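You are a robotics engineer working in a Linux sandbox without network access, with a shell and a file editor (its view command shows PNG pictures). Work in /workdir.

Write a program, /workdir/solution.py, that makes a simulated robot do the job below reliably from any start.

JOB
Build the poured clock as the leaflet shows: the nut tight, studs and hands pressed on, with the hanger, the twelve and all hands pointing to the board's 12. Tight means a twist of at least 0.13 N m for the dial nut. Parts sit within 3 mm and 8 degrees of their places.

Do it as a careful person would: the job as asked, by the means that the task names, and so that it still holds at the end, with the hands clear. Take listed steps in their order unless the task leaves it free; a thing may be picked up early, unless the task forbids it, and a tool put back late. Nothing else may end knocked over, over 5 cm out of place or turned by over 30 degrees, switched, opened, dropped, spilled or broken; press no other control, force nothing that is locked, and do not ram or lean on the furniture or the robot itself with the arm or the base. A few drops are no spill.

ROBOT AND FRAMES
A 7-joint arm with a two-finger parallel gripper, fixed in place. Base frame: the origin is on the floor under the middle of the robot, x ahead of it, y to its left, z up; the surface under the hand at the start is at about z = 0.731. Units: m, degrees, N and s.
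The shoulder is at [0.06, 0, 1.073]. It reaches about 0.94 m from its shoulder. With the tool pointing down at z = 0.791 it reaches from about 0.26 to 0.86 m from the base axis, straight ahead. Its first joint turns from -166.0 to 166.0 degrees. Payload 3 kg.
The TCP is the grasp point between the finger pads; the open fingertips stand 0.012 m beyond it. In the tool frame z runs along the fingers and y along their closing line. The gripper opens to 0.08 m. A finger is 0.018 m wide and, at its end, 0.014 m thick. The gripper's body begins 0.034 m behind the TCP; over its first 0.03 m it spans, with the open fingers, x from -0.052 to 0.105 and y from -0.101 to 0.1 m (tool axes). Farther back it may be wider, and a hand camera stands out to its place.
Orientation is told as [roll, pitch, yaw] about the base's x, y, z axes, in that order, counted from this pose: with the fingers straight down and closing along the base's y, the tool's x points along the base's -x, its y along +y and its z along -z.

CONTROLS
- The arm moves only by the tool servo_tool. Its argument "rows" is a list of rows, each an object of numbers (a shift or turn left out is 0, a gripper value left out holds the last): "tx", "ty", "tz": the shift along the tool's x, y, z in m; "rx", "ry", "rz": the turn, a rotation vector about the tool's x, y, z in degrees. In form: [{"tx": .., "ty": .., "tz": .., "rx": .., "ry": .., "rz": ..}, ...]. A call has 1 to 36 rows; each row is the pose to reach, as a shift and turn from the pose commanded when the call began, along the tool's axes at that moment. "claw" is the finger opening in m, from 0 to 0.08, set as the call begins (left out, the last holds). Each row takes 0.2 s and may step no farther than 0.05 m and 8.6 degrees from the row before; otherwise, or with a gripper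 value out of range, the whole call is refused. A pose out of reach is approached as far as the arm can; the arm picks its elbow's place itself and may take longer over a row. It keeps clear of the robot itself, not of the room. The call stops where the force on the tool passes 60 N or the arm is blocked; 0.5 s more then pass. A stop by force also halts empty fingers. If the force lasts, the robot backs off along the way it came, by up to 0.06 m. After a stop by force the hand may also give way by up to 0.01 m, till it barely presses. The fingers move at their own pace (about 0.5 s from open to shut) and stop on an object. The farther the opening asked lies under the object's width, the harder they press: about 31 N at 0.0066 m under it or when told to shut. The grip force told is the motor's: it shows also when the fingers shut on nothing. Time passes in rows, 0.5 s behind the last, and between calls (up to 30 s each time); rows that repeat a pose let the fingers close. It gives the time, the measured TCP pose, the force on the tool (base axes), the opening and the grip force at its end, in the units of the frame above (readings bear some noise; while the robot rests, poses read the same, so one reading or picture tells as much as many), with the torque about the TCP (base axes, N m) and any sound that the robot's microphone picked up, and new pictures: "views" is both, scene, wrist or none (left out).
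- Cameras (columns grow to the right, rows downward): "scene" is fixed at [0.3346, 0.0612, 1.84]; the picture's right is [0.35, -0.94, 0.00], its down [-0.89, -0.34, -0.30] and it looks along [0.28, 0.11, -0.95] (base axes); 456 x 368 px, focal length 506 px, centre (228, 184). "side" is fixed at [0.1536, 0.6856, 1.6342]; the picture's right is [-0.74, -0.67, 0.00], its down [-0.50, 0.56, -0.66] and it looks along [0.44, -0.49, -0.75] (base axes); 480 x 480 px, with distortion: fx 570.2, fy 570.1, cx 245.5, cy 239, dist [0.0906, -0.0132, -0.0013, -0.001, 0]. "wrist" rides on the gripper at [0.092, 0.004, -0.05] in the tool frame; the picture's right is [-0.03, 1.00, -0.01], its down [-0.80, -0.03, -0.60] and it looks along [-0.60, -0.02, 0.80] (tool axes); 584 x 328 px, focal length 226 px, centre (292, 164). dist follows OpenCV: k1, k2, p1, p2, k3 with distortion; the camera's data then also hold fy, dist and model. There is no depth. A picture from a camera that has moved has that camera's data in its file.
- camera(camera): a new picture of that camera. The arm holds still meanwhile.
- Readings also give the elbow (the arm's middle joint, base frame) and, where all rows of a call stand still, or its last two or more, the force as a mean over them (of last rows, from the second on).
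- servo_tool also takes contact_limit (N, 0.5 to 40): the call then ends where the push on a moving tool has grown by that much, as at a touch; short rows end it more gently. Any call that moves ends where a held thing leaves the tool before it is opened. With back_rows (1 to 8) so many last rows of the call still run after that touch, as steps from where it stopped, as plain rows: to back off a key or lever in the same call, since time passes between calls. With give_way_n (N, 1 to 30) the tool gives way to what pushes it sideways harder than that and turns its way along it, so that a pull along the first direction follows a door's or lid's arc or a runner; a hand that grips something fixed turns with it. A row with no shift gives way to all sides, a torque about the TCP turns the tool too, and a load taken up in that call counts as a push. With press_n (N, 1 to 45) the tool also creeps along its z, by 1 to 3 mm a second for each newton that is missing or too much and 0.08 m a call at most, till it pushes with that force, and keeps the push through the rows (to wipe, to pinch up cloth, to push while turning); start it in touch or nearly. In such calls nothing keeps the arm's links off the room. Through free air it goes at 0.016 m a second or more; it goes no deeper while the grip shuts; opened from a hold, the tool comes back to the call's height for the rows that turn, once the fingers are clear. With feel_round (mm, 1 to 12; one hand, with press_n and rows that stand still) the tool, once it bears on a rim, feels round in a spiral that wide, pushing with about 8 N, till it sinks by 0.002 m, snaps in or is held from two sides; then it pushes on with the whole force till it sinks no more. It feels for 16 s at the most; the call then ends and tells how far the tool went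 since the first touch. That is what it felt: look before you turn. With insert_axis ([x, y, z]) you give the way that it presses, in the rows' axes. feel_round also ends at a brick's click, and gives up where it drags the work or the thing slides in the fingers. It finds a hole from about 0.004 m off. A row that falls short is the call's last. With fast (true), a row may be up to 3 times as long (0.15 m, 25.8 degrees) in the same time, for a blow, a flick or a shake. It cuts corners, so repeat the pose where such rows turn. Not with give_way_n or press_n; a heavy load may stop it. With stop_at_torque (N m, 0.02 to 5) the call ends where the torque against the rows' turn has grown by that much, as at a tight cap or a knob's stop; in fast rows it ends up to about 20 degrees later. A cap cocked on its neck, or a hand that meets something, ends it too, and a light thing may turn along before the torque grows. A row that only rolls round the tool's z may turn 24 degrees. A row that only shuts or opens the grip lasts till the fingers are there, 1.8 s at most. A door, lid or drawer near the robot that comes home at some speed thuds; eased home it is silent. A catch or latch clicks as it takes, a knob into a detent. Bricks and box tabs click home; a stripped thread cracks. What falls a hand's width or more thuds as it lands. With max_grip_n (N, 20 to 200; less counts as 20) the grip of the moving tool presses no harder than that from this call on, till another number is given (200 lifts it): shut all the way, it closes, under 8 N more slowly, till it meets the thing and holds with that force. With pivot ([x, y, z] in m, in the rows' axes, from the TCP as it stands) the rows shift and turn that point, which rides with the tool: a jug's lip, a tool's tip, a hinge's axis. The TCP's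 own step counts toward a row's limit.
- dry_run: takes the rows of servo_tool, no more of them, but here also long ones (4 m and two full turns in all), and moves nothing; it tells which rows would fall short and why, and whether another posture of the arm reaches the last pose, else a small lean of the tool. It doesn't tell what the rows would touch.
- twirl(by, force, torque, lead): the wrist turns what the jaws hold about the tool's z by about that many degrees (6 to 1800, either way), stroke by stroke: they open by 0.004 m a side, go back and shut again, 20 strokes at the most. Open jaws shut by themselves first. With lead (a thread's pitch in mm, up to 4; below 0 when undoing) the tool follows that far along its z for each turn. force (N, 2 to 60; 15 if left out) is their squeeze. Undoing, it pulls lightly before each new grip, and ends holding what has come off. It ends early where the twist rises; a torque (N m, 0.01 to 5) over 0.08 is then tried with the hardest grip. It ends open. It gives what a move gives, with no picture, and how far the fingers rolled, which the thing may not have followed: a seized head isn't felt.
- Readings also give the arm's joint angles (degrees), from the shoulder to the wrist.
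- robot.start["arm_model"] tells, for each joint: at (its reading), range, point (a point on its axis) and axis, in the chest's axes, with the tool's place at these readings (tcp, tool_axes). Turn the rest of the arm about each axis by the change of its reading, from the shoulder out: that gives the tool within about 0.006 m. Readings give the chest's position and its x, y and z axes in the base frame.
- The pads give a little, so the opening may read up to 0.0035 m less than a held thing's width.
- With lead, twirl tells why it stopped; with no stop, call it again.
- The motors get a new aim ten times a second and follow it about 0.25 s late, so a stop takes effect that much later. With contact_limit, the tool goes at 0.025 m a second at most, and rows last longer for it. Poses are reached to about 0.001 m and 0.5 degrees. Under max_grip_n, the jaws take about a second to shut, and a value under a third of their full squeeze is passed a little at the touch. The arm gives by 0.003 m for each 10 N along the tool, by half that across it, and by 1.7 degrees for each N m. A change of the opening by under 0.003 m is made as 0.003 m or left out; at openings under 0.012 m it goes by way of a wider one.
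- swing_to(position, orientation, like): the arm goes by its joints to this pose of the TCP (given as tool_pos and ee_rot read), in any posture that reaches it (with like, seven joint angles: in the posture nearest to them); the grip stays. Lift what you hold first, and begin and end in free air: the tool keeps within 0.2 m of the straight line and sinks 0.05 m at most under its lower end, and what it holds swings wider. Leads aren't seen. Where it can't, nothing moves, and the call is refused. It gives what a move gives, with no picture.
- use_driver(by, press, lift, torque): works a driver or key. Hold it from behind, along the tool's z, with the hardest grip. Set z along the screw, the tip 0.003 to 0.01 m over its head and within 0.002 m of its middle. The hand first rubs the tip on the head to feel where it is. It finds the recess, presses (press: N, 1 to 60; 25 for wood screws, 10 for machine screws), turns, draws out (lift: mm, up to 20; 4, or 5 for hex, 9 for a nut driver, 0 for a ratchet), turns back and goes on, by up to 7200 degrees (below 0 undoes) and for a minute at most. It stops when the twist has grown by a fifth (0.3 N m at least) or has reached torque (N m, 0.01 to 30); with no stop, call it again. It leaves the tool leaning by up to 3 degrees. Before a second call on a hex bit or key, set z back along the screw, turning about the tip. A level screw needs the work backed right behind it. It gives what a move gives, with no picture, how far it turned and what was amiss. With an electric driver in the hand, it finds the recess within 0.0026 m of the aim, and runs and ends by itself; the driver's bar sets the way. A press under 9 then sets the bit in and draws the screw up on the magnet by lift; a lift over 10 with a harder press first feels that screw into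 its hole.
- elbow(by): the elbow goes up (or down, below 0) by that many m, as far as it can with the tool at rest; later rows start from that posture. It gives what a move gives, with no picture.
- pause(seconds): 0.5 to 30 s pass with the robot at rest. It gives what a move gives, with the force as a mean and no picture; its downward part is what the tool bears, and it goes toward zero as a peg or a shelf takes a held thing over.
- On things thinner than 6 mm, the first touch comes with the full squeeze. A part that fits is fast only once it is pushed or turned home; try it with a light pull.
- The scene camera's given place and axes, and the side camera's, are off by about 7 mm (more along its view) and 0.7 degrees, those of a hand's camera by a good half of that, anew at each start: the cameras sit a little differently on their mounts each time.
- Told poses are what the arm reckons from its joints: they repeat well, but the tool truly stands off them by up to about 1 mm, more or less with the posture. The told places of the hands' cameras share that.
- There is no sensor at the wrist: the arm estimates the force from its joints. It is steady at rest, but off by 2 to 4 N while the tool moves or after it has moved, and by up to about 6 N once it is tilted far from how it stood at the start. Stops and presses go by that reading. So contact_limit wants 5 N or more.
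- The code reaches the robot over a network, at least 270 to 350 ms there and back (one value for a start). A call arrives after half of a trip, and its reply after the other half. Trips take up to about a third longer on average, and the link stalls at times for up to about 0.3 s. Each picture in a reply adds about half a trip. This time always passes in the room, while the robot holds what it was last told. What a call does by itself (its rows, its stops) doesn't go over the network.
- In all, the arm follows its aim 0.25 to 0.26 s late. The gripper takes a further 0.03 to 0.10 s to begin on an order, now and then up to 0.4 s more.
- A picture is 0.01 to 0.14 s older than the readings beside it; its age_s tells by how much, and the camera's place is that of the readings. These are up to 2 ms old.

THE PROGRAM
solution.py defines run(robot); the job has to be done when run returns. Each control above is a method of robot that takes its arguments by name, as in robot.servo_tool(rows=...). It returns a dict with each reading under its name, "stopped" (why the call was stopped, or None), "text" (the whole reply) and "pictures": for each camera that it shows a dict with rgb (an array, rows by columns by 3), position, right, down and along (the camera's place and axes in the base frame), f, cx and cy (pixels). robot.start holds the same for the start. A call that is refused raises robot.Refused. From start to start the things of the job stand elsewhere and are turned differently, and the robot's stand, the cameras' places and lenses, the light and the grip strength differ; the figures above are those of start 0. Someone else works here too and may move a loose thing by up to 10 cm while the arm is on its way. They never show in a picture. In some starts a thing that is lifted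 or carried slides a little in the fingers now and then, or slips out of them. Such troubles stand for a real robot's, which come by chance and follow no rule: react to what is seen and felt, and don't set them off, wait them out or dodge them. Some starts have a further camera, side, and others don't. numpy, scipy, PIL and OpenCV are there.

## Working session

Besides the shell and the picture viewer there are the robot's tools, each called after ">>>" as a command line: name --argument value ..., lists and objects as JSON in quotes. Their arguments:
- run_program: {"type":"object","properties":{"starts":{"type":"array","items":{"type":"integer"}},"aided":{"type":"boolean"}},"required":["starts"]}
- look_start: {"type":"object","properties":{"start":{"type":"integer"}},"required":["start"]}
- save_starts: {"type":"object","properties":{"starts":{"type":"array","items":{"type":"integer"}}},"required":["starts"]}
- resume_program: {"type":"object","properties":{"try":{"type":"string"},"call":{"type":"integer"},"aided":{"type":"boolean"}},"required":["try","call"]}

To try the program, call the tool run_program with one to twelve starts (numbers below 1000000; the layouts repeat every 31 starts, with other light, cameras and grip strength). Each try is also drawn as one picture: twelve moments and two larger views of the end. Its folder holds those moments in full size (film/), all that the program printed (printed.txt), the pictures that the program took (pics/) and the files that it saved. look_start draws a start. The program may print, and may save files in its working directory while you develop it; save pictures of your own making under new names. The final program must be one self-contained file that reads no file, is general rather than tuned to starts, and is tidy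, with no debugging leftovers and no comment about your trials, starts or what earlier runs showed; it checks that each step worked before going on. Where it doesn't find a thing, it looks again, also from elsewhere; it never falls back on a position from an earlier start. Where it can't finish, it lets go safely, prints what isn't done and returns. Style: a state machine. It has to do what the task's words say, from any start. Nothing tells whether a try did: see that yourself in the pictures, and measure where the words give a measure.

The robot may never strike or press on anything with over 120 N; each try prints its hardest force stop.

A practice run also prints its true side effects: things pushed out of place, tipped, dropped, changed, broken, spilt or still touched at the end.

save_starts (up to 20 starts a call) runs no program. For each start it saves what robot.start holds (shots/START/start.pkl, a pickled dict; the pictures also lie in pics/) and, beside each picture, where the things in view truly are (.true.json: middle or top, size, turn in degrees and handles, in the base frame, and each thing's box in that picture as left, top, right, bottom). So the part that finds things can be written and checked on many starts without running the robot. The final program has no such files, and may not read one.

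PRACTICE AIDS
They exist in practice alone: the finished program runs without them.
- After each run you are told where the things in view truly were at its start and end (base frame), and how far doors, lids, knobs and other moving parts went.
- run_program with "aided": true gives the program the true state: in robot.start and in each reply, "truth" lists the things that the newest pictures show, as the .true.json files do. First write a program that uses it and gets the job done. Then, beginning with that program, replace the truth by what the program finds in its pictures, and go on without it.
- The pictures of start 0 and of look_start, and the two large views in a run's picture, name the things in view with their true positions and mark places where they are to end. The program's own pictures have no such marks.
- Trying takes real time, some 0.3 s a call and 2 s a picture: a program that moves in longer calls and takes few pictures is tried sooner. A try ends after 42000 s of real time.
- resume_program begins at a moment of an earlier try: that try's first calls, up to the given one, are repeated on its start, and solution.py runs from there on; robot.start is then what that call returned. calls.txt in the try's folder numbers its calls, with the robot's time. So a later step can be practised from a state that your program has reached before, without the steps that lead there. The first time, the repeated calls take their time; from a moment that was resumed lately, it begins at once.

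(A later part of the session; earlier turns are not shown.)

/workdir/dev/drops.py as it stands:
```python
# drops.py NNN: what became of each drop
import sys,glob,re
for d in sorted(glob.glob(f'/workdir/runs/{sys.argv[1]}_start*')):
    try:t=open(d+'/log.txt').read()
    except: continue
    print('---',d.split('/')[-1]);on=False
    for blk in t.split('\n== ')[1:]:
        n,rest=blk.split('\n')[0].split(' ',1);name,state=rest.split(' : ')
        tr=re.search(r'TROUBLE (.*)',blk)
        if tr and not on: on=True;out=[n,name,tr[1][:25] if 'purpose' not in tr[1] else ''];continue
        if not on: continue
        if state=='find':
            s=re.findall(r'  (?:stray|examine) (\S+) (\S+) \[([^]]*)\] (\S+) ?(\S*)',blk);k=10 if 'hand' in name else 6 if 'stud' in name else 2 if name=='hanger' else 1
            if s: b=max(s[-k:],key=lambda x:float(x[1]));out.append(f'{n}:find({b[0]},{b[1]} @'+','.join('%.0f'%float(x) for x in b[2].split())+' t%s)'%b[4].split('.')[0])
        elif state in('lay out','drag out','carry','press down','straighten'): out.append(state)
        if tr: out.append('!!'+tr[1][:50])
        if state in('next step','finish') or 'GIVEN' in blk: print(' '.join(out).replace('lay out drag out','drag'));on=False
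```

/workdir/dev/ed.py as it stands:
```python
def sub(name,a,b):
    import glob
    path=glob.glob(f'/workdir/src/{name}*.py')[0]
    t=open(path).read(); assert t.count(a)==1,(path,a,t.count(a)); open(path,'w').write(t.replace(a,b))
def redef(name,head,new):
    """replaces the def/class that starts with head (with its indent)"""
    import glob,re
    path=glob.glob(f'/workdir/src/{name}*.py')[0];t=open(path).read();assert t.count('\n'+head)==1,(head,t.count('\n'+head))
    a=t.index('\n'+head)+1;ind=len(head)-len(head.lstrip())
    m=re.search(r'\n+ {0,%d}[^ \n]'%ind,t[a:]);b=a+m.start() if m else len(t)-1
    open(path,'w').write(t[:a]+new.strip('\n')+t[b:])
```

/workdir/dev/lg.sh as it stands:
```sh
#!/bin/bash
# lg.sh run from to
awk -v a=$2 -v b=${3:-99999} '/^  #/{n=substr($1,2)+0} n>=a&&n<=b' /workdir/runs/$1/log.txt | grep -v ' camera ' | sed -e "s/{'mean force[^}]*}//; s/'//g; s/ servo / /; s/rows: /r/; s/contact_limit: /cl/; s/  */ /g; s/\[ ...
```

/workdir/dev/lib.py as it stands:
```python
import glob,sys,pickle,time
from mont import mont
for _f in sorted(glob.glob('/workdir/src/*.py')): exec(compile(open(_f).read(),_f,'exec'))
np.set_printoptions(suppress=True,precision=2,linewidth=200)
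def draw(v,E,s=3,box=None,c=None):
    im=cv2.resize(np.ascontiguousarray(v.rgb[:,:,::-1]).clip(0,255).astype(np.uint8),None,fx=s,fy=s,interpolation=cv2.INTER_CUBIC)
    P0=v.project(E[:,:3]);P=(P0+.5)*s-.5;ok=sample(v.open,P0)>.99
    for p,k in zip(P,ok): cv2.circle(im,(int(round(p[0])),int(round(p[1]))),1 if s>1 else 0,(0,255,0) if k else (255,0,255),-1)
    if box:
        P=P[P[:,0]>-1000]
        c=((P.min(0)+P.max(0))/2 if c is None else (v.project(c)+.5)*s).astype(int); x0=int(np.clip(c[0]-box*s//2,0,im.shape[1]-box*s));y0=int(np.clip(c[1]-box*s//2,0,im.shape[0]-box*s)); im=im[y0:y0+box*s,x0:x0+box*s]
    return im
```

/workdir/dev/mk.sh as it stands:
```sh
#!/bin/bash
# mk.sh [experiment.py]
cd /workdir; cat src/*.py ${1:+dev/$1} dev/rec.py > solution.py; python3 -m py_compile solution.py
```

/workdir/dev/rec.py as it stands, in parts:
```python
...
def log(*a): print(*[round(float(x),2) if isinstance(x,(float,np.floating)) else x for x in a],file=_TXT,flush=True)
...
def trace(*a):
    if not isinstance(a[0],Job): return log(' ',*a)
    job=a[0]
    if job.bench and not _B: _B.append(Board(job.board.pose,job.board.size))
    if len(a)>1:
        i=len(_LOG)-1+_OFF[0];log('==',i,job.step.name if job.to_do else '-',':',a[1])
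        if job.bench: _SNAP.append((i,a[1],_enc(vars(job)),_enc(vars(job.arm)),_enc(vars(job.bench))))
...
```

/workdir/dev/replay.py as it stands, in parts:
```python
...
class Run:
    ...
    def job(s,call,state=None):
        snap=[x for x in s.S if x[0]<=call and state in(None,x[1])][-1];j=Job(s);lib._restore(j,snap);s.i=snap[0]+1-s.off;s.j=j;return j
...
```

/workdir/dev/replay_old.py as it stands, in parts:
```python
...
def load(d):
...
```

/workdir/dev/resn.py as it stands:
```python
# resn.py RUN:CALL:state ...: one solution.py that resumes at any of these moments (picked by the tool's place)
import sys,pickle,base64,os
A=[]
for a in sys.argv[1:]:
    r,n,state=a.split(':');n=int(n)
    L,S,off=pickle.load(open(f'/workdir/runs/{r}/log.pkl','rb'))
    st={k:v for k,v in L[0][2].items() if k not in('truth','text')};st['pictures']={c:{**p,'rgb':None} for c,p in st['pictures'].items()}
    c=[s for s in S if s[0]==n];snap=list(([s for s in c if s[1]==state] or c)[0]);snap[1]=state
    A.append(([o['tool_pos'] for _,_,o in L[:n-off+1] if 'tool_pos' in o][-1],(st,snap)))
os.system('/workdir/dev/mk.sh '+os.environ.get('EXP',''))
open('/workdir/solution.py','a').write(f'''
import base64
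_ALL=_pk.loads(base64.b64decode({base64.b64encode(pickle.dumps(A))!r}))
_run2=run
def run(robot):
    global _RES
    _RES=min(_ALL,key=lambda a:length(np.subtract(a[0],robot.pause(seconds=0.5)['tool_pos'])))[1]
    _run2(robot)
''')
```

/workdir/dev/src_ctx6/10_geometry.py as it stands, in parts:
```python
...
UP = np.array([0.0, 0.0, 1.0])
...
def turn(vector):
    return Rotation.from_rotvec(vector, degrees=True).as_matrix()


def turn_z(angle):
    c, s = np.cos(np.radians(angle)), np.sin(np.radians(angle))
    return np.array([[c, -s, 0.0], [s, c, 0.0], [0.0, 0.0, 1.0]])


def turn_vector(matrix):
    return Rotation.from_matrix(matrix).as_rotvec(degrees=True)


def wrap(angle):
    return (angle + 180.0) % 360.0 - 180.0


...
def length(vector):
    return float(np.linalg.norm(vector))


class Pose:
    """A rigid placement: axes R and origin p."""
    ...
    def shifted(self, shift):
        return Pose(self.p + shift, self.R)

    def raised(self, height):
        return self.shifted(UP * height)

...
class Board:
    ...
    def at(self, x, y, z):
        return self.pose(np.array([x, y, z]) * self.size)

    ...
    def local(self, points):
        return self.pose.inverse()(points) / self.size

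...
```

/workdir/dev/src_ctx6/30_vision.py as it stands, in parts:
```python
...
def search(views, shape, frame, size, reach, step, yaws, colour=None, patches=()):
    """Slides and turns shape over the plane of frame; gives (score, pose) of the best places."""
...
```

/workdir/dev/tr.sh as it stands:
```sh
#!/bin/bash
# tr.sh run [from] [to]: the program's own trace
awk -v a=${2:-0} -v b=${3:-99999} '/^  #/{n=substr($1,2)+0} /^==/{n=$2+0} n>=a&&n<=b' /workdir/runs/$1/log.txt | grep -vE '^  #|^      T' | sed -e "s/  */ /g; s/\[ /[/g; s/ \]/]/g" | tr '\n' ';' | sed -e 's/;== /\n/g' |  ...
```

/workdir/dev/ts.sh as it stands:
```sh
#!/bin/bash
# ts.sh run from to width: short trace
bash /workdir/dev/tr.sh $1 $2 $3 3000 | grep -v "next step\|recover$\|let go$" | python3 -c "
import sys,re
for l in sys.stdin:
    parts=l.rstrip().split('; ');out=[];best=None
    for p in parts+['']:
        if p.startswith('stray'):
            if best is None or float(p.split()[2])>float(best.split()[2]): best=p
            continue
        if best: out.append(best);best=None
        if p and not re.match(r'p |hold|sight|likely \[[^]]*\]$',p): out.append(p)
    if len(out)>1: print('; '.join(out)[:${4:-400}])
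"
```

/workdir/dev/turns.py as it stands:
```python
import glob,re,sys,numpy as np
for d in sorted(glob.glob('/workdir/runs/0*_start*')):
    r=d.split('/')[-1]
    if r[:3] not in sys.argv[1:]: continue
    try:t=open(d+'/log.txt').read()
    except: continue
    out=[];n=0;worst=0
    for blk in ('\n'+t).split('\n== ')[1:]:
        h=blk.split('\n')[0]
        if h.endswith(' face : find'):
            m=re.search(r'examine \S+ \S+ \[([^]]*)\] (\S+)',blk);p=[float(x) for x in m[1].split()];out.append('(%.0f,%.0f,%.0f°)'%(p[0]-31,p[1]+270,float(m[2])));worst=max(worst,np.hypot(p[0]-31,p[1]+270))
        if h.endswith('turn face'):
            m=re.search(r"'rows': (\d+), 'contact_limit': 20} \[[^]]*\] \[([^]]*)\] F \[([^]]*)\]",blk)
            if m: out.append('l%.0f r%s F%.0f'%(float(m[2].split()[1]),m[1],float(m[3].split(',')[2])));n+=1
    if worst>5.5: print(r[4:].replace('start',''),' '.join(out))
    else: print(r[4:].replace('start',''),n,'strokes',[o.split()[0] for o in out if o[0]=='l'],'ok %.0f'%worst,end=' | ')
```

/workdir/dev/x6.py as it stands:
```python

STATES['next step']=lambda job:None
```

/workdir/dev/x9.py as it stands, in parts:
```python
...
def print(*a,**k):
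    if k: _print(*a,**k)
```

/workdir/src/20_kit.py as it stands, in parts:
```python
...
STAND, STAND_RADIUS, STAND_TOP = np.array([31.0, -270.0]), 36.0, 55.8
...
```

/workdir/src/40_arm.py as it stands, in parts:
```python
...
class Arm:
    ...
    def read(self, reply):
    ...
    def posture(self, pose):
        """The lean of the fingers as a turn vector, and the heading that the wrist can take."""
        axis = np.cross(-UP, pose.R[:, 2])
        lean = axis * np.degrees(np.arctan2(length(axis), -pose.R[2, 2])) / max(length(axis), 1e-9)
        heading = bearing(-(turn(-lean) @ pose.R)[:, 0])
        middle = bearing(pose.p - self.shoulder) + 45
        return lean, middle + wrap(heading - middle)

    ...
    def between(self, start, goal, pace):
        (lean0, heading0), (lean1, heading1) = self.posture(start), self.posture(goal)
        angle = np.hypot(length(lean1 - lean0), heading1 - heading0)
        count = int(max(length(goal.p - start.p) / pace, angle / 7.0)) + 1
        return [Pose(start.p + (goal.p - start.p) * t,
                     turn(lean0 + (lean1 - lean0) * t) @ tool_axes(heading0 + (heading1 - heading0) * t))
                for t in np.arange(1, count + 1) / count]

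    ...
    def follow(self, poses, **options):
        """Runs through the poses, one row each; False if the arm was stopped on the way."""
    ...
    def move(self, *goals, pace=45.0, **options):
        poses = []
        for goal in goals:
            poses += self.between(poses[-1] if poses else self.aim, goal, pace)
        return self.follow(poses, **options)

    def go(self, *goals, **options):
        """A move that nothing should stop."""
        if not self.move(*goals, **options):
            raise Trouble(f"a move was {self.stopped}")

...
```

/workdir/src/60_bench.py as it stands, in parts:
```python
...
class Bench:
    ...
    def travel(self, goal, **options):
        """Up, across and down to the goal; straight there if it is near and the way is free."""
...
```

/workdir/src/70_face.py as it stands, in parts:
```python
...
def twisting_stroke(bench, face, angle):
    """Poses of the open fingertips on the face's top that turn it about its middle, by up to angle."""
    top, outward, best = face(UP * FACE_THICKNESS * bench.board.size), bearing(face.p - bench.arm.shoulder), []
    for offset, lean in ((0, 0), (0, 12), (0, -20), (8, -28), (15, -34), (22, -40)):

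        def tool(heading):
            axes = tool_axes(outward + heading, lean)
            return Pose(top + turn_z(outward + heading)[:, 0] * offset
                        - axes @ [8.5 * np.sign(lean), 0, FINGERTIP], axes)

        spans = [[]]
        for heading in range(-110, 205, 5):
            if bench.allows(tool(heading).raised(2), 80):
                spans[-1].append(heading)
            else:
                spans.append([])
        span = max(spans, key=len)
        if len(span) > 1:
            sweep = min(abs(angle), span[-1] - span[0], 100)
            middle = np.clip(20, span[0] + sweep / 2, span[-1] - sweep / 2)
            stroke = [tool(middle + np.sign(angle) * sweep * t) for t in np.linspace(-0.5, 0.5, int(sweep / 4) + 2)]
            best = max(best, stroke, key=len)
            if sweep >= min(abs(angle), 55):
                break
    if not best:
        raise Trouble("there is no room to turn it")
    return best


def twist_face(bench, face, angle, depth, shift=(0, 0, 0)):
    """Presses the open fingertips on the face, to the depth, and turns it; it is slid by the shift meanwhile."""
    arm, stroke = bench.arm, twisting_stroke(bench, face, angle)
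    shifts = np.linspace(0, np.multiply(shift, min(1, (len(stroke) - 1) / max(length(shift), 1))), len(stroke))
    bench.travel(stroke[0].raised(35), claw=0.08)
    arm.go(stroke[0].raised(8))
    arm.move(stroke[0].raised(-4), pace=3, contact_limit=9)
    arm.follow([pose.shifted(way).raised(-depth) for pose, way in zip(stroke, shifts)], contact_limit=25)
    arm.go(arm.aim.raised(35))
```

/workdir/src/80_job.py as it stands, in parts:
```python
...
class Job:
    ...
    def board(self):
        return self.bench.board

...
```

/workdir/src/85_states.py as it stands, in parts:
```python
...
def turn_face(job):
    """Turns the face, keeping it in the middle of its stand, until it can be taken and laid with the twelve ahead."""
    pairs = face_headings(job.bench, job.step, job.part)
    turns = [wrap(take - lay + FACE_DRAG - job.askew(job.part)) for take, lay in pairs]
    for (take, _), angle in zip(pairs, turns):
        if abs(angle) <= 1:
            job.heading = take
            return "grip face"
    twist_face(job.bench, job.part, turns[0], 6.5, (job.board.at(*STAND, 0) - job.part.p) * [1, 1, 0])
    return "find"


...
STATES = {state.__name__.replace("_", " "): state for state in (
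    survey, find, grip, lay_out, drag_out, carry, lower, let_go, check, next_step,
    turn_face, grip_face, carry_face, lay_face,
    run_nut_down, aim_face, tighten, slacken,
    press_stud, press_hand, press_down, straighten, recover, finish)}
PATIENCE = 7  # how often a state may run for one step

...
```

>>> resume_program --try "050_start60" --call 61 --aided true

```text
start 60: the program ran to its end; ended at 285 s after 73 calls; force stops 0; side effects: none; picture: runs/057_start60/film.png
truly, at the start (base frame, m): clock hanger middle [0.716, 0.399, 0.758], turned -54.0 degrees; rubber washer middle [0.63, 0.337, 0.756], turned -54.0 degrees; poured clock face middle [0.909, 0.022, 0.796], turned 121.0 degrees; brass washer middle [0.596, 0.385, 0.756], turned 112.0 degrees; dial nut middle [0.57, 0.295, 0.755], turned 122.0 degrees; hour stud middle [0.731, 0.003, 0.754], turned -87.0 degrees; hour stud middle [0.758, -0.034, 0.754], turned 10.0 degrees; hour stud middle [0.784, -0.072, 0.754], turned 0.0 degrees; hour stud middle [0.811, -0.109, 0.754], turned 24.0 degrees; hour hand middle [0.498, 0.382, 0.756], turned 102.0 degrees; minute hand middle [0.608, 0.465, 0.756], turned -54.0 degrees; second hand middle [0.514, 0.482, 0.758], turned -54.0 degrees; clock movement middle [0.736, 0.222, 0.814], turned -54.0 degrees; clock work board middle [0.72, 0.211, 0.766], turned -54.0 degrees
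truly, at the end (base frame, m): clock hanger middle [0.752, 0.233, 0.797], turned -54.0 degrees; rubber washer middle [0.736, 0.222, 0.807], turned -70.0 degrees; poured clock face middle [0.736, 0.222, 0.811], turned -51.0 degrees; brass washer middle [0.596, 0.385, 0.756], turned 112.0 degrees; dial nut middle [0.57, 0.295, 0.755], turned 122.0 degrees; hour stud middle [0.731, 0.003, 0.754], turned -87.0 degrees; hour stud middle [0.758, -0.034, 0.754], turned 10.0 degrees; hour stud middle [0.784, -0.072, 0.754], turned 0.0 degrees; hour stud middle [0.811, -0.109, 0.754], turned 24.0 degrees; hour hand middle [0.498, 0.382, 0.756], turned 102.0 degrees; minute hand middle [0.608, 0.465, 0.756], turned -54.0 degrees; second hand middle [0.514, 0.482, 0.758], turned -54.0 degrees; clock movement middle [0.736, 0.222, 0.814], turned -54.0 degrees; clock work board middle [0.72, 0.211, 0.766], turned -54.0 degrees; clock leaflet middle [0.951, 0.358, 0.857], turned -54.0 degrees
```

>>> resume_program --try "047_start46" --call 62 --aided true

```text
start 46: the program ran to its end; ended at 250 s after 55 calls; force stops 0; side effects: none; picture: runs/058_start46/film.png
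truly, at the start (base frame, m): clock hanger middle [0.617, 0.583, 0.763], turned -37.0 degrees; rubber washer middle [0.554, 0.5, 0.761], turned -37.0 degrees; poured clock face middle [0.906, 0.292, 0.8], turned 117.0 degrees; brass washer middle [0.507, 0.535, 0.76], turned 161.0 degrees; dial nut middle [0.512, 0.445, 0.759], turned -39.0 degrees; hour stud middle [0.745, 0.217, 0.758], turned -134.0 degrees; hour stud middle [0.781, 0.19, 0.758], turned -173.0 degrees; hour stud middle [0.817, 0.163, 0.758], turned 7.0 degrees; hour stud middle [0.852, 0.135, 0.758], turned -146.0 degrees; hour hand middle [0.412, 0.502, 0.761], turned 154.0 degrees; minute hand middle [0.497, 0.614, 0.761], turned -37.0 degrees; second hand middle [0.404, 0.603, 0.762], turned -37.0 degrees
truly, at the end (base frame, m): clock hanger middle [0.699, 0.437, 0.801], turned -39.0 degrees; rubber washer middle [0.687, 0.423, 0.81], turned -49.0 degrees; poured clock face middle [0.688, 0.423, 0.814], turned -34.0 degrees; brass washer middle [0.507, 0.535, 0.76], turned 161.0 degrees; dial nut middle [0.512, 0.445, 0.759], turned -39.0 degrees; hour stud middle [0.745, 0.217, 0.758], turned -134.0 degrees; hour stud middle [0.781, 0.19, 0.758], turned -173.0 degrees; hour stud middle [0.817, 0.163, 0.758], turned 7.0 degrees; hour stud middle [0.852, 0.135, 0.758], turned -146.0 degrees; hour hand middle [0.412, 0.502, 0.761], turned 154.0 degrees; minute hand middle [0.497, 0.614, 0.761], turned -37.0 degrees; second hand middle [0.404, 0.603, 0.762], turned -37.0 degrees; clock movement middle [0.687, 0.423, 0.818], turned -37.0 degrees; clock work board middle [0.675, 0.408, 0.77], turned -37.0 degrees; clock leaflet middle [0.815, 0.636, 0.862], turned -37.0 degrees
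```

```bash
cd /workdir/dev; sed -i 's/if worst>5.5/if worst>float(__import__("os").environ.get("W",5.5))/' turns.py; W=0 python3 turns.py 056 057 058; bash lg.sh 056_start72 85 130 150 | grep -A1 "cl25"
```

```text
72 (0,2,-174°) (-2,-6,147°) (-2,-12,109°) (-1,-18,75°) (-1,-20,47°) (-0,-22,37°)
60 (-7,-0,175°) (-4,-5,132°) (-2,-8,95°) (-2,-12,55°) (-1,-15,41°) (-0,-16,34°)
46 (-1,4,154°) (1,-3,100°) (0,-4,50°) (0,-3,30°)
 #93 188s {r18, cl25} [26.4 -256.1 77.1] [0. 34.2 109.4] F [0.1, -4.8, 10.2] o 79.9 0.1 
 T poured face [29. -275.1 58.6] yaw 147 tilt 0 z [55.4 60.7]
--
 #102 214s {r18, cl25} [26.7 -255.5 77.2] [0. 34.3 109.1] F [1.8, -3.2, 9.9] o 79.9 0.0 
 T poured face [28.9 -281.9 58.6] yaw 109 tilt 0 z [55.4 60.7]
--
 #111 240s {r17, cl25} [25.5 -257.1 77.1] [0. 34.6 113.8] F [0.9, -3.6, 10.0] o 79.9 0.1 
 T poured face [30.2 -287. 58.6] yaw 75 tilt 0 z [55.4 60.7]
--
 #120 266s {r13, cl25} [25.2 -261.4 77.1] [0. 34.3 113.4] F [1.8, -2.9, 10.6] o 79.9 0.0 
 T poured face [30.5 -290. 58.6] yaw 47 tilt 0 z [55.4 60.7]
--
 #129 290s {r6, cl25} [26.2 -281.2 77.1] [-0.1 28.4 133.1] F [1.2, -1.3, 9.7] o 79.9 0.1 
 T poured face [31.5 -292.1 58.6] yaw 37 tilt 0 z [55.4 61.8]
```

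```bash
cd /workdir/dev; cat > t26.py <<'E'
import pickle,sys,numpy as np
from scipy.spatial.transform import Rotation as R
np.set_printoptions(suppress=True,precision=2,linewidth=200)
for r in sys.argv[1:]:
    L,S,off=pickle.load(open(f'/workdir/runs/{r}/log.pkl','rb'));print(r)
    for i,(n,k,o) in enumerate(L):
        if k.get('contact_limit')==9 and i+off<135:
            out=[]
            for j in (i-1,i,i+1,i+2):
                o=L[j][2];yaw=o['ee_rot'][2];M=R.from_euler('z',-yaw,degrees=True).as_matrix()
                out.append('F%s M%s r%.1f'%((M@o['force']).round(1),M@o['moment'],o['ee_rot'][0]))
            print(i+off,' | '.join(out).replace('  ',' '))
E
python3 t26.py 056_start72 057_start60 058_start46 055_start73
```

```text
056_start72
92 F[ 0.1 0.3 -0.6] M[-0.09 0.  0.08] r0.2 | F[0.7 0.3 7.1] M[-0.06 -0.15 0.26] r0.0 | F[-2.6 4. 10.2] M[-0.  -0.2  0.21] r0.0 | F[-1.2 1.5 0.6] M[-0.11 -0.21 0.18] r0.1
101 F[-0.9 0.5 0.4] M[-0.22 -0.11 0.26] r0.0 | F[-0.4 0.9 7.3] M[-0.21 -0.14 0.29] r0.0 | F[-3.2 1.8 9.9] M[-0.18 -0.1  0.19] r0.0 | F[-0.9 1.2 0.2] M[-0.07 -0.15 0.14] r0.0
110 F[-0.4 -1.3 1.6] M[ 0.03 -0.1  0.1 ] r-0.1 | F[-0.8 -0.5 6.1] M[-0.09 -0.24 0.18] r0.0 | F[-2.4 2.8 10. ] M[-0.01 -0.24 0.13] r0.0 | F[-0.5 0.3 2.1] M[-0.09 -0.27 0.1 ] r0.0
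119 F[-0.9 -0.  0.5] M[-0.12 -0.1  0.18] r0.0 | F[-0.2 -0.9 6.2] M[-0.09 -0.16 0.24] r0.0 | F[-2.9 1.7 10.6] M[-0.07 -0.21 0.09] r0.0 | F[-0.4 0.  1. ] M[ 0.07 -0.21 0.1 ] r0.0
128 F[0.1 0.1 2.7] M[-0.12 -0.18 0.05] r-0.1 | F[-1.4 -0.1 7.3] M[-0.03 -0.28 0.2 ] r0.0 | F[-1.4 1.1 9.7] M[ 0.31 -0.4  0.05] r-0.1 | F[-0.7 -0.1 2.2] M[-0.2 -0.23 0.2 ] r-0.1
057_start60
68 F[1. 1.4 0. ] M[-0.2  0.04 0.09] r0.0 | F[4.5 0.4 8.8] M[-0.3 -0.01 0.26] r0.0 | F[-3.6 -1.1 9.6] M[ 0.43 -0.12 0.09] r-0.1 | F[-1.9 -1.8 -0.7] M[-0.05 0.  -0.04] r-0.3
77 F[ 0.4 1. -0.4] M[-0.09 0.04 0.1 ] r-0.2 | F[1.3 2.7 4.9] M[-0.22 -0.05 0.15] r0.0 | F[-0.7 1.6 7.9] M[0.12 0.02 0.09] r0.0 | F[-1.2 0.7 -1.1] M[-0.2  0.07 0.18] r0.3
86 F[ 1.1 2.2 -0.8] M[-0.24 0.18 0.06] r0.1 | F[1.9 0.7 5.4] M[-0.2  0.01 0.14] r0.0 | F[-4.2 -3.3 8.4] M[0.43 0.03 0.12] r0.0 | F[-1.4 -1.2 -0.3] M[ 0.1 -0.17 -0.07] r0.0
95 F[-1.7 0.6 -0.5] M[-0.05 -0.08 0.04] r-0.1 | F[-0.2 1.5 5.8] M[-0.1 -0.21 0.15] r0.0 | F[-4.5 0.1 8.8] M[ 0.2 -0.11 0.2 ] r0.0 | F[-0.7 -0.7 0.7] M[ 0.1 -0.04 0.06] r-0.1
104 F[-0.9 -1.4 0.2] M[ 0.07 -0.12 0.07] r0.0 | F[-2.7 -1.9 4.4] M[ 0.06 -0.01 0.17] r0.0 | F[-4. -0.9 9.4] M[-0.07 0.07 0. ] r0.0 | F[-0.7 -1.2 0.8] M[ 0.09 -0.07 -0.01] r0.1
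058_start46
69 F[ 1.2 -0.6 -0.4] M[-0.06 0.26 -0.22] r0.1 | F[ 3.6 -0.6 6.1] M[-0.04 0.27 0.04] r0.1 | F[ 3.6 3.3 11.5] M[ 0.06 0.18 -0.21] r-0.1 | F[-0.3 1.2 1.3] M[-0.08 0.09 -0.06] r-0.2
78 F[ 0.8 -1.3 0. ] M[-0.07 0.21 -0.06] r0.0 | F[ 2.5 -1.5 6.3] M[-0.03 -0.01 0. ] r0.0 | F[ 0.9 2.5 10.1] M[-0.05 0.04 -0.08] r-0.1 | F[-0.6 0.6 1. ] M[-0.05 -0.13 -0.05] r-0.3
87 F[ 2.1 -1.6 0.1] M[ 0.04 0.22 -0.08] r0.1 | F[ 2.7 -1.8 7. ] M[ 0.02 0.12 -0.05] r0.1 | F[ 3.  3.4 11.9] M[-0.16 0.08 -0.05] r0.0 | F[ 0.7 0.3 -0.6] M[0.01 0.04 0.01] r0.1
055_start73
86 F[-0.5 -1.5 -0.5] M[ 0.18 0.01 -0.16] r-0.2 | F[0.7 0.1 5. ] M[ 0.18 -0.03 0. ] r0.1 | F[0.4 1. 7.8] M[ 0.15 0.19 -0.06] r0.0 | F[0.2 0.9 0.5] M[-0.02 0.09 0.04] r-0.2
95 F[ 1.3 0.1 -1.5] M[-0.16 0.21 -0.12] r-0.3 | F[ 2.4 -0.9 5.2] M[ 0.13 0.08 -0.17] r0.1 | F[0.1 2.2 6.3] M[ 0.05 -0.14 -0.02] r0.0 | F[1. 1.5 1.9] M[-0.04 -0.08 0.17] r-0.2
104 F[1.5 0.9 0.2] M[-0.1  0.07 -0.06] r0.0 | F[3.2 0.3 5.7] M[ 0.33 0.1 -0.18] r0.1 | F[ 0.4 -0.3 5.5] M[ 0.31 0.11 -0.17] r0.0 | F[-0.3 1.3 -0.7] M[ 0.1 -0.22 -0.03] r-0.1
```

```bash
cd /workdir/dev; cat replay.py | head -40; cat > /tmp/e.py <<'E'
from ed import *
sub('70',"((0, 0), (0, 12), (0, -20), (8, -28), (15, -34), (22, -40))","((0, 0), (0, 12), (0, -20), (0, -30), (0, -40), (7, -40), (14, -40), (22, -40))")
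sub('70',"sweep >= min(abs(angle), 55)","sweep >= min(abs(angle), 45 if lean < -35 else 55)")
E
PYTHONPATH=. python3 /tmp/e.py; cat > t27.py <<'E'
from replay import *
import glob,re
seen=set()
for d in sorted(glob.glob('/workdir/runs/0[245][0579]_start*'))[::-1]:
    r=d.split('/')[-1];lay=int(r.split('start')[1])%31
    if r[:3] not in('029','047','050','055') or lay in seen: continue
    t=open(d+'/log.txt').read();m=re.search(r'== (\d+) face : turn face',t)
    if not m: continue
    seen.add(lay)
    try: job=Run(r).job(int(m[1]),'turn face')
    except Exception as e: print(r,'x',e);continue
    s=twisting_stroke(job.bench,job.part,-150)
    if 180-s[0].tilt>21: print(r,'lean %.0f'%(180-s[0].tilt),'sweep',(len(s)-2)*4,'offset %.0f'%length((s[0]([-8.5,0,12])-job.part.p)[:2]),'dist %.0f'%length(job.part.p-job.arm.shoulder))
print(sorted(seen))
E
OMP_NUM_THREADS=1 python3 t27.py
```

```text
from lib import *
import os
_d=os.getcwd();os.chdir('/tmp');_t=open('/workdir/dev/rec.py').read();import lib
exec(_t[:_t.index('_run=run')],vars(lib));os.chdir(_d)
lib.log=lambda *a:print(*[round(float(x),2) if isinstance(x,(float,np.floating)) else x for x in a])
np.set_printoptions(suppress=True,precision=2,linewidth=200)
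def _fat(o): return {**o,'pictures':{c:{**p,'rgb':cv2.imdecode(p['rgb'],1)} for c,p in o['pictures'].items()}}
class Run:
    class Refused(Exception): pass
    def __init__(s,d):
        s.L,s.S,s.off=pickle.load(open(f'/workdir/runs/{d}/log.pkl','rb'));s.start=_fat(s.L[0][2]);s.i=1
    def job(s,call,state=None):
        snap=[x for x in s.S if x[0]<=call and state in(None,x[1])][-1];j=Job(s);lib._restore(j,snap);s.i=snap[0]+1-s.off;s.j=j;return j
    def view(s,call):
        i=call-s.off;op=[o['opening'] for _,_,o in s.L[:i+1] if 'opening' in o][-1]*1000
        return s.j.arm.mounted(View(_fat(s.L[i][2])['pictures']['wrist']),op)
    def pics(s,a,b): return [i for i in range(a+1,min(b+1,len(s.L)+s.off)) if 'wrist' in s.L[i-s.off][2]['pictures']]
    def _next(s,n):
        while s.L[s.i][0]!=n: s.i+=1
        s.i+=1;return _fat(s.L[s.i-1][2])
    def camera(s,**k): return s._next('camera')
    def servo_tool(s,**k): return s._next('servo_tool')
055_start73 lean 30 sweep 64 offset 0 dist 896
055_start72 lean 40 sweep 64 offset 0 dist 913
055_start70 lean 40 sweep 60 offset 0 dist 913
050_start66 lean 40 sweep 48 offset 0 dist 926
050_start61 lean 30 sweep 68 offset 0 dist 890
050_start60 lean 30 sweep 68 offset 0 dist 893
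050_start59 lean 30 sweep 60 offset 0 dist 901
050_start58 lean 40 sweep 64 offset 0 dist 914
050_start55 lean 30 sweep 64 offset 0 dist 896
047_start51 lean 30 sweep 68 offset 0 dist 892
047_start50 lean 30 sweep 68 offset 0 dist 891
047_start48 lean 40 sweep 44 offset 14 dist 943
047_start46 lean 40 sweep 44 offset 7 dist 937
047_start44 lean 40 sweep 60 offset 0 dist 914
029_start23 lean 30 sweep 52 offset 0 dist 907
[0, 1, 3, 4, 5, 7, 8, 9, 10, 11, 12, 13, 14, 15, 16, 17, 18, 19, 20, 21, 22, 23, 24, 25, 27, 28, 29, 30]
```

```bash
cd /workdir/dev; cat > /tmp/e.py <<'E'
from ed import *
redef('70','def twist_face(','''
def twist_face(bench, face, angle, depth, pull=(0, 0, 0)):
    """Presses the open fingertips on the face, to the depth, and turns it, drawing it along by pull at each row."""
    arm, stroke = bench.arm, twisting_stroke(bench, face, angle)
    bench.travel(stroke[0].raised(35), claw=0.08)
    arm.go(stroke[0].raised(8))
    arm.move(stroke[0].raised(-4), pace=3, contact_limit=9)
    arm.follow([pose.shifted(np.multiply(pull, row)).raised(-depth) for row, pose in enumerate(stroke)],
               contact_limit=25)
    arm.go(arm.aim.raised(35))
''')
sub('85',"    twist_face(job.bench, job.part, turns[0], 6.5, (job.board.at(*STAND, 0) - job.part.p) * [1, 1, 0])\n","""    to_middle = (job.board.at(*STAND, 0) - job.part.p) * [1, 1, 0]
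    twist_face(job.bench, job.part, turns[0], 6.5, 1.5 * to_middle / max(length(to_middle), 16))
""")
sub('85',"PATIENCE = 7 ","PATIENCE = 10")
E
PYTHONPATH=. python3 /tmp/e.py; grep -n "^PATIENCE" ../src/85*; sed -i 's/^PATIENCE = 10 #/PATIENCE = 10  #/' ../src/85_states.py; sed -i "s/'contact_limit': 20}/'contact_limit': 2[05]}/" turns.py;  EXP=x6.py python3 resn.py 055_start72:85:find 050_start60:61:find 047_start46:62:find
```

```text
375:PATIENCE = 10 # how often a state may run for one step
```

>>> resume_program --try "055_start72" --call 85 --aided true

```text
start 72: the program ran to its end; ended at 396 s after 92 calls; force stops 0; side effects: none; picture: runs/059_start72/film.png
truly, at the start (base frame, m): clock hanger middle [0.692, 0.551, 0.757], turned -51.0 degrees; rubber washer middle [0.612, 0.486, 0.755], turned -51.0 degrees; poured clock face middle [0.905, 0.202, 0.794], turned 135.0 degrees; brass washer middle [0.578, 0.53, 0.755], turned -54.0 degrees; dial nut middle [0.557, 0.441, 0.753], turned 119.0 degrees; hour stud middle [0.73, 0.168, 0.753], turned 52.0 degrees; hour stud middle [0.758, 0.134, 0.753], turned -145.0 degrees; hour stud middle [0.786, 0.099, 0.753], turned -128.0 degrees; hour stud middle [0.814, 0.065, 0.753], turned 66.0 degrees; hour hand middle [0.48, 0.522, 0.755], turned -22.0 degrees; minute hand middle [0.583, 0.608, 0.755], turned -51.0 degrees; second hand middle [0.492, 0.619, 0.756], turned -51.0 degrees
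truly, at the end (base frame, m): poured clock face middle [0.722, 0.381, 0.808], turned -47.0 degrees; brass washer middle [0.578, 0.53, 0.755], turned -54.0 degrees; dial nut middle [0.557, 0.441, 0.753], turned 119.0 degrees; hour stud middle [0.73, 0.168, 0.753], turned 52.0 degrees; hour stud middle [0.758, 0.134, 0.753], turned -145.0 degrees; hour stud middle [0.786, 0.099, 0.753], turned -128.0 degrees; hour stud middle [0.814, 0.065, 0.753], turned 66.0 degrees; hour hand middle [0.48, 0.522, 0.755], turned -22.0 degrees; minute hand middle [0.583, 0.608, 0.755], turned -51.0 degrees; second hand middle [0.492, 0.619, 0.756], turned -51.0 degrees; clock movement middle [0.722, 0.381, 0.811], turned -51.0 degrees; clock work board middle [0.708, 0.369, 0.764], turned -51.0 degrees; clock leaflet middle [0.909, 0.532, 0.856], turned -51.0 degrees
```

>>> resume_program --try "050_start60" --call 61 --aided true

```text
start 60: the program ran to its end; ended at 334 s after 91 calls; force stops 0; side effects: none; picture: runs/060_start60/film.png
truly, at the start (base frame, m): clock hanger middle [0.716, 0.399, 0.758], turned -54.0 degrees; rubber washer middle [0.63, 0.337, 0.756], turned -54.0 degrees; poured clock face middle [0.909, 0.022, 0.796], turned 121.0 degrees; brass washer middle [0.596, 0.385, 0.756], turned 112.0 degrees; dial nut middle [0.57, 0.295, 0.755], turned 122.0 degrees; hour stud middle [0.731, 0.003, 0.754], turned -87.0 degrees; hour stud middle [0.758, -0.034, 0.754], turned 10.0 degrees; hour stud middle [0.784, -0.072, 0.754], turned 0.0 degrees; hour stud middle [0.811, -0.109, 0.754], turned 24.0 degrees; hour hand middle [0.498, 0.382, 0.756], turned 102.0 degrees; minute hand middle [0.608, 0.465, 0.756], turned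 -54.0 degrees; second hand middle [0.514, 0.482, 0.758], turned -54.0 degrees; clock movement middle [0.736, 0.222, 0.814], turned -54.0 degrees; clock work board middle [0.72, 0.211, 0.766], turned -54.0 degrees
truly, at the end (base frame, m): clock hanger middle [0.751, 0.233, 0.797], turned -54.0 degrees; rubber washer middle [0.736, 0.222, 0.807], turned -70.0 degrees; poured clock face middle [0.735, 0.222, 0.811], turned -51.0 degrees; brass washer middle [0.596, 0.385, 0.756], turned 112.0 degrees; dial nut middle [0.57, 0.295, 0.755], turned 122.0 degrees; hour stud middle [0.731, 0.003, 0.754], turned -87.0 degrees; hour stud middle [0.758, -0.034, 0.754], turned 10.0 degrees; hour stud middle [0.784, -0.072, 0.754], turned 0.0 degrees; hour stud middle [0.811, -0.109, 0.754], turned 24.0 degrees; hour hand middle [0.498, 0.382, 0.756], turned 102.0 degrees; minute hand middle [0.608, 0.465, 0.756], turned -54.0 degrees; second hand middle [0.514, 0.482, 0.758], turned -54.0 degrees; clock movement middle [0.736, 0.222, 0.814], turned -54.0 degrees; clock work board middle [0.72, 0.211, 0.766], turned -54.0 degrees; clock leaflet middle [0.951, 0.358, 0.857], turned -54.0 degrees
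```

```bash
cd /workdir/dev; W=0 python3 turns.py 059 060; bash sm.sh 059; bash sm.sh 060
```

```text
72 (0,2,-174°) l40 r18 F10 (2,-0,158°) l40 r17 F16 (4,-3,133°) l40 r17 F11 (6,-6,110°) l40 r15 F10 (8,-9,84°) l40 r15 F10 (7,-11,58°) l40 r8 F14 (8,-12,43°) l40 r5 F10 (9,-13,37°)
60 (-7,0,175°) l30 r19 F9 (-3,1,141°) l30 r18 F10 (1,0,112°) l30 r18 F10 (1,-1,80°) l30 r14 F13 (3,-1,55°) l30 r8 F7 (2,0,46°) l30 r5 F10 (3,1,40°) l30 r4 F7 (3,1,38°)
--- 059_start72
face in hand 0.48 [2.2 4.9 0. ] 10.0; face in hand 0.85 [0.5 5.1 0. ] 3.42; strokes ; press 
--- 060_start60
face in hand 0.81 [0.1 3.4 0. ] 2.86; strokes ; press 
```

```bash
cd /workdir/dev; cat > x10.py <<'E'

def xface(job):
    arm,bench=job.arm,job.bench
    def truth():
        t=[t for t in arm.reply['truth'] if 'face' in t['name']][0]
        return Pose(np.array(t['centre'])*1000-UP*3,turn_z(t['yaw']+90))
    sign=-1
    for depth,side,skip,opening in VARS:
        face=truth() if 'truth' in arm.reply else job.part
        stroke=twisting_stroke(bench,face,56*sign)
        stroke=[p.shifted(p.R[:,1]*side) for p in stroke]
        sweep=wrap(arm.posture(stroke[-1])[1]-arm.posture(stroke[0])[1])
        bench.travel(stroke[0].raised(20), claw=opening)
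        arm.go(stroke[0].raised(8))
        arm.move(stroke[0].raised(-min(depth,4)), pace=3, contact_limit=9)
        if skip==2: stroke=arm.between(stroke[0],stroke[len(stroke)//2],45)+arm.between(stroke[len(stroke)//2],stroke[-1],45)
        if skip==0: stroke=[p for a,b in zip(stroke,stroke[1:]) for p in (Pose((a.p+b.p)/2,a.R@turn(turn_vector(a.R.T@b.R)/2)),b)]
        arm.follow([pose.raised(-depth) for pose in stroke])
        F=arm.force;M=arm.reply['moment']
        arm.go(arm.aim.raised(20))
        now=truth()
        trace('VAR',depth,side,skip,opening,'sweep %.0f got %.0f'%(sweep,wrap(now.yaw-face.yaw)),'drift',(job.board.local(now.p)-job.board.local(face.p))[:2],'F',F,'dMz %.2f'%(M[2]-arm.reply['moment'][2]))
        sign=-sign
VARS=[v for v in [(1.5,0,1,.08),(3.5,0,1,.08),(12,0,1,.08),(3.5,0,2,.08),(3.5,0,0,.08),(3.5,18,1,.08),(3.5,-18,1,.08)] for _ in (0,1)]
STATES['turn face']=xface
E
EXP=x10.py python3 resn.py 055_start72:85:find 050_start60:61:find 047_start46:62:find
```

```text
(no output)
```

>>> resume_program --try "055_start72" --call 85 --aided true

```text
start 72: the program ran to its end; ended at 957 s after 422 calls; force stops 0; side effects: none; picture: runs/061_start72/film.png
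truly, at the start (base frame, m): clock hanger middle [0.692, 0.551, 0.757], turned -51.0 degrees; rubber washer middle [0.612, 0.486, 0.755], turned -51.0 degrees; poured clock face middle [0.905, 0.202, 0.794], turned 135.0 degrees; brass washer middle [0.578, 0.53, 0.755], turned -54.0 degrees; dial nut middle [0.557, 0.441, 0.753], turned 119.0 degrees; hour stud middle [0.73, 0.168, 0.753], turned 52.0 degrees; hour stud middle [0.758, 0.134, 0.753], turned -145.0 degrees; hour stud middle [0.786, 0.099, 0.753], turned -128.0 degrees; hour stud middle [0.814, 0.065, 0.753], turned 66.0 degrees; hour hand middle [0.48, 0.522, 0.755], turned -22.0 degrees; minute hand middle [0.583, 0.608, 0.755], turned -51.0 degrees; second hand middle [0.492, 0.619, 0.756], turned -51.0 degrees
truly, at the end (base frame, m): clock hanger middle [0.737, 0.392, 0.795], turned -52.0 degrees; rubber washer middle [0.722, 0.381, 0.804], turned -66.0 degrees; poured clock face middle [0.981, 0.233, 0.767], turned 133.0 degrees; brass washer middle [0.578, 0.53, 0.755], turned -54.0 degrees; dial nut middle [0.557, 0.441, 0.753], turned 119.0 degrees; hour stud middle [0.73, 0.168, 0.753], turned 52.0 degrees; hour stud middle [0.758, 0.134, 0.753], turned -145.0 degrees; hour stud middle [0.786, 0.099, 0.753], turned -128.0 degrees; hour stud middle [0.814, 0.065, 0.753], turned 66.0 degrees; hour hand middle [0.48, 0.522, 0.755], turned -22.0 degrees; minute hand middle [0.583, 0.608, 0.755], turned -51.0 degrees; second hand middle [0.492, 0.619, 0.756], turned -51.0 degrees
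face, turn face: there is no room to turn it
face, find: it is nowhere to be seen
face, find: it is nowhere to be seen
face, find: it is nowhere to be seen
face, find: it is nowhere to be seen
face, find: it is nowhere to be seen
face, find: it is nowhere to be seen
face, find: it is nowhere to be seen
face, find: it is nowhere to be seen
Not done: face, brass washer, dial nut, stud at 12, stud at 6, stud at 3, stud at 9, hour hand, minute hand, second hand
```

```bash
cd /workdir/dev; grep -A8 "VAR\|CRASH" ../runs/061_start72/log.txt | grep "VAR\|CRASH\|Error"
```

```text
  VAR 1.5 0 1 0.08 sweep -56 got -23 drift [ 0.8 -0.7] F [-0.8 -1.2  7.3] dMz -0.02
  VAR 1.5 0 1 0.08 sweep 56 got 29 drift [ 4.6 -1. ] F [1.7 0.4 4.3] dMz -0.06
  VAR 3.5 0 1 0.08 sweep -56 got -19 drift [0.7 0.8] F [ 0.7 -1.6  6.9] dMz 0.08
  VAR 3.5 0 1 0.08 sweep 56 got 29 drift [ 6.9 -1.5] F [1.4 1.9 5.7] dMz -0.09
  VAR 12 0 1 0.08 sweep -50 got -30 drift [1.3 1.6] F [-1.2 -1.5 19.8] dMz -0.03
  VAR 12 0 1 0.08 sweep 50 got 35 drift [ 4.8 -2.5] F [-0.8  2.1 15. ] dMz -0.07
  VAR 3.5 0 2 0.08 sweep -45 got -26 drift [ 2.3 -0.5] F [-0.3 -1.5  7. ] dMz 0.06
  VAR 3.5 0 2 0.08 sweep 50 got 41 drift [ 9.1 -0.6] F [1.1 2.2 5.3] dMz -0.07
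  VAR 3.5 0 0 0.08 sweep -50 got -27 drift [-6.1  0.9] F [-1.1 -2.3  7. ] dMz -0.02
  VAR 3.5 0 0 0.08 sweep 45 got 28 drift [6.  0.6] F [0.9 2.7 5. ] dMz -0.03
  VAR 3.5 18 1 0.08 sweep -50 got -35 drift [ 6.2 -9.1] F [ 3.2 -1.6  7. ] dMz 0.24
```

```bash
cd /workdir/dev; cat > /tmp/e.py <<'E'
from ed import *
redef('70','def twist_face(','''
def twist_face(bench, face, angle, depth, shift=(0, 0, 0)):
    """Turns the face under the open fingertips, pressed on it to the depth, and draws it along by the shift."""
    arm, stroke = bench.arm, twisting_stroke(bench, face, angle)
    shares = np.linspace(0, min(1, 3 * (len(stroke) - 1) / max(length(shift), 1)), len(stroke))
    bench.travel(stroke[0].raised(35), claw=0.08)
    arm.go(stroke[0].raised(8))
    arm.move(stroke[0].raised(-4), pace=3, contact_limit=9)
    arm.follow([pose.shifted(np.multiply(shift, share)).raised(-depth) for pose, share in zip(stroke, shares)],
               contact_limit=35)
    arm.go(arm.aim.raised(35 + depth))
''')
sub('70',"int(sweep / 4) + 2","int(sweep / 8) + 2")
sub('85',"""    to_middle = (job.board.at(*STAND, 0) - job.part.p) * [1, 1, 0]
    twist_face(job.bench, job.part, turns[0], 6.5, 1.5 * to_middle / max(length(to_middle), 16))
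""","""    to_middle = (job.board.at(*STAND, 0) - job.part.p) * [1, 1, 0]
    twist_face(job.bench, job.part, turns[0], 9, 1.5 * to_middle)
""")
E
PYTHONPATH=. python3 /tmp/e.py; sed -i "s/'contact_limit': 2\[05\]}/'contact_limit': [23][05]}/" turns.py; grep -n "face : find" ../runs/050_start63/log.txt | head -1;  EXP=x6.py python3 resn.py 055_start72:85:find 050_start60:61:find 047_start46:62:find 050_start63:$(grep "face : find" ../runs/050_start63/log.txt | head -1 | cut -d' ' -f2):find
```

```text
163:== 77 face : find
```

>>> resume_program --try "055_start72" --call 85 --aided true

```text
start 72: the program ran to its end; ended at 338 s after 74 calls; force stops 0; side effects: none; picture: runs/062_start72/film.png
truly, at the start (base frame, m): clock hanger middle [0.692, 0.551, 0.757], turned -51.0 degrees; rubber washer middle [0.612, 0.486, 0.755], turned -51.0 degrees; poured clock face middle [0.905, 0.202, 0.794], turned 135.0 degrees; brass washer middle [0.578, 0.53, 0.755], turned -54.0 degrees; dial nut middle [0.557, 0.441, 0.753], turned 119.0 degrees; hour stud middle [0.73, 0.168, 0.753], turned 52.0 degrees; hour stud middle [0.758, 0.134, 0.753], turned -145.0 degrees; hour stud middle [0.786, 0.099, 0.753], turned -128.0 degrees; hour stud middle [0.814, 0.065, 0.753], turned 66.0 degrees; hour hand middle [0.48, 0.522, 0.755], turned -22.0 degrees; minute hand middle [0.583, 0.608, 0.755], turned -51.0 degrees; second hand middle [0.492, 0.619, 0.756], turned -51.0 degrees
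truly, at the end (base frame, m): clock hanger middle [0.737, 0.392, 0.795], turned -52.0 degrees; rubber washer middle [0.722, 0.381, 0.804], turned -66.0 degrees; poured clock face middle [0.722, 0.381, 0.808], turned -50.0 degrees; brass washer middle [0.578, 0.53, 0.755], turned -54.0 degrees; dial nut middle [0.557, 0.441, 0.753], turned 119.0 degrees; hour stud middle [0.73, 0.168, 0.753], turned 52.0 degrees; hour stud middle [0.758, 0.134, 0.753], turned -145.0 degrees; hour stud middle [0.786, 0.099, 0.753], turned -128.0 degrees; hour stud middle [0.814, 0.065, 0.753], turned 66.0 degrees; hour hand middle [0.48, 0.522, 0.755], turned -22.0 degrees; minute hand middle [0.583, 0.608, 0.755], turned -51.0 degrees; second hand middle [0.492, 0.619, 0.756], turned -51.0 degrees; clock movement middle [0.722, 0.381, 0.811], turned -51.0 degrees; clock work board middle [0.708, 0.369, 0.764], turned -51.0 degrees; clock leaflet middle [0.909, 0.532, 0.856], turned -51.0 degrees
```

>>> resume_program --try "047_start46" --call 62 --aided true

```text
start 46: the program ran to its end; ended at 249 s after 56 calls; force stops 0; side effects: none; picture: runs/063_start46/film.png
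truly, at the start (base frame, m): clock hanger middle [0.617, 0.583, 0.763], turned -37.0 degrees; rubber washer middle [0.554, 0.5, 0.761], turned -37.0 degrees; poured clock face middle [0.906, 0.292, 0.8], turned 117.0 degrees; brass washer middle [0.507, 0.535, 0.76], turned 161.0 degrees; dial nut middle [0.512, 0.445, 0.759], turned -39.0 degrees; hour stud middle [0.745, 0.217, 0.758], turned -134.0 degrees; hour stud middle [0.781, 0.19, 0.758], turned -173.0 degrees; hour stud middle [0.817, 0.163, 0.758], turned 7.0 degrees; hour stud middle [0.852, 0.135, 0.758], turned -146.0 degrees; hour hand middle [0.412, 0.502, 0.761], turned 154.0 degrees; minute hand middle [0.497, 0.614, 0.761], turned -37.0 degrees; second hand middle [0.404, 0.603, 0.762], turned -37.0 degrees
truly, at the end (base frame, m): clock hanger middle [0.699, 0.437, 0.801], turned -39.0 degrees; rubber washer middle [0.687, 0.423, 0.81], turned -50.0 degrees; poured clock face middle [0.688, 0.422, 0.814], turned -35.0 degrees; brass washer middle [0.507, 0.535, 0.76], turned 161.0 degrees; dial nut middle [0.512, 0.445, 0.759], turned -39.0 degrees; hour stud middle [0.745, 0.217, 0.758], turned -134.0 degrees; hour stud middle [0.781, 0.19, 0.758], turned -173.0 degrees; hour stud middle [0.817, 0.163, 0.758], turned 7.0 degrees; hour stud middle [0.852, 0.135, 0.758], turned -146.0 degrees; hour hand middle [0.412, 0.502, 0.761], turned 154.0 degrees; minute hand middle [0.497, 0.614, 0.761], turned -37.0 degrees; second hand middle [0.404, 0.603, 0.762], turned -37.0 degrees; clock movement middle [0.687, 0.423, 0.818], turned -37.0 degrees; clock work board middle [0.675, 0.408, 0.77], turned -37.0 degrees; clock leaflet middle [0.815, 0.636, 0.862], turned -37.0 degrees
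```

```bash
cd /workdir/dev; W=0 python3 turns.py 062 063
```

```text
72 (0,2,-174°) l40 r10 F17 (3,0,148°) l40 r9 F13 (4,-2,106°) l40 r9 F18 (4,-4,67°) l30 r6 F15 (3,-3,43°) l31 r3 F16 (2,-1,34°)
46 (-0,4,154°) l41 r7 F12 (1,-2,110°) l41 r7 F13 (-1,-0,65°) l41 r6 F15 (2,-1,30°)
```

```bash
cd /workdir/dev; python3 drops.py 055 | cut -c1-420; bash ts.sh 055_start69 520 600 500
```

```text
--- 055_start69
286 stud at 6  295:find(0.7,0.71 @-134,-274,12 t90) lay out 312:find(0.72,0.9 @-169,-131,1 t90) lay out 327:find(0.72,0.92 @-168,-131,0 t90) carry
415 stud at 3  424:find(1.07,0.97 @-135,-227,12 t) carry
471 hour hand  480:find(0.93,0.9 @-93,225,0 t0) carry
530 minute hand  539:find(0.68,0.67 @149,16,22 t65) drag !!drag out it cannot be reached where it lies 675:find(0.68,0.74 @149,14,22 t63) drag !!drag out it cannot be reached where it lies !!GIVEN UP
827 second hand  836:find(0.99,0.99 @-34,202,0 t0) lay out 861:find(1.03,0.93 @-167,-132,-0 t0) carry
--- 055_start70
397 stud at 12  406:find(1.1,0.93 @72,2,73 t0) carry
468 stud at 6  477:find(1.14,0.98 @-107,-149,0 t0) carry
578 stud at 9  587:find(0.8,0.95 @-53,-119,1 t90) lay out 612:find(0.8,0.91 @-166,-132,1 t90) lay out 628:find(0.77,0.76 @-167,-133,1 t90) carry
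679 hour hand  689:find(0.83,0.98 @-62,143,0 t0) lay out !!lay out a move was stopped in row 6: the held thin 719:find(0.72,0.69 @132,19,86 t79) lay out !!lay out the jaws did not close on it !!GIVEN UP
763 minute hand  774:find(0.94,0.95 @15,63,77 t0) carry
--- 055_start71
45 rubber washer  54:find(1.14,0.77 @-20,160,16 t0) carry
377 stud at 9  386:find(1.11,0.97 @-87,-181,1 t0) carry
447 hour hand  456:find(0.96,0.86 @-81,252,0 t0) drag 475:find(0.8,0.91 @-52,262,0 t0) carry
528 minute hand  537:find(0.93,0.92 @9,262,-0 t0) lay out 554:find(1.08,0.95 @-168,-133,0 t0) carry
599 second hand  608:find(0.91,0.99 @-40,237,0 t1) carry
--- 055_start72
49 rubber washer  58:find(1.12,0.9 @-20,160,16 t0) carry
121 face find it is nowhere to be  165:find(0.2,0.25 @22,-294,56 t) !!find it is nowhere to be seen 208:find(0.21,0.24 @21,-292,56 t) !!find it is nowhere to be seen !!GIVEN UP
--- 055_start73
296 stud at 12  305:find(1.12,0.95 @22,-42,76 t0) carry
441 stud at 9  450:find(1.08,0.97 @-135,-320,12 t) carry
495 hour hand  504:find(0.98,0.95 @-123,282,14 t0) carry
554 minute hand  564:find(0.87,0.84 @34,118,2 t176) lay out 588:find(0.89,0.85 @-168,-132,2 t169) lay out !!lay out a move was stopped in row 3: the held thin 607:find(0.91,0.68 @158,-61,3 t75) drag !!drag out it cannot be reached where it lies !!GIVEN UP
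692 second hand  701:find(1.05,0.81 @-60,350,13 t2) carry
--- 055_start74
127 dial nut  136:find(1.12,0.96 @-101,132,0 t0) carry
391 hour hand  401:find(1.08,0.98 @-47,142,0 t0) carry
458 minute hand  467:find(1.04,0.94 @15,270,14 t2) carry
521 minute hand : grip; grasp 0 1.5 0 0 0 0; before grip 1.0 [-0.1 -0. 0.]
530 minute hand : carry; TROUBLE carry dropped on purpose
534 minute hand : recover; board now 0.75 [-0.1 0.2 0.] -0.01
539 minute hand : find; stray 0.0 0.29 [38.7 286.5 -1.3] 167.69 166.87; likely [0. 0. 76.] 0.71@96,1 0.61@90,-74 0.61@88,14 0.60@62,0; stray 0.67 0.58 [74.7 1.5 83.4] -178.94 173.2; likely [-0. 70. 0.] 0.66@-62,-47 0.62@-61,-38 0.55@87,-18 0.55@-90,-42 0.55@-59,-28 0.49@-87,-28 0.48@-56,-18 0.48@-83,-18; stray 0.47 0.4 [-93.9 -24.5 -12.6] 89.64 89.37
```

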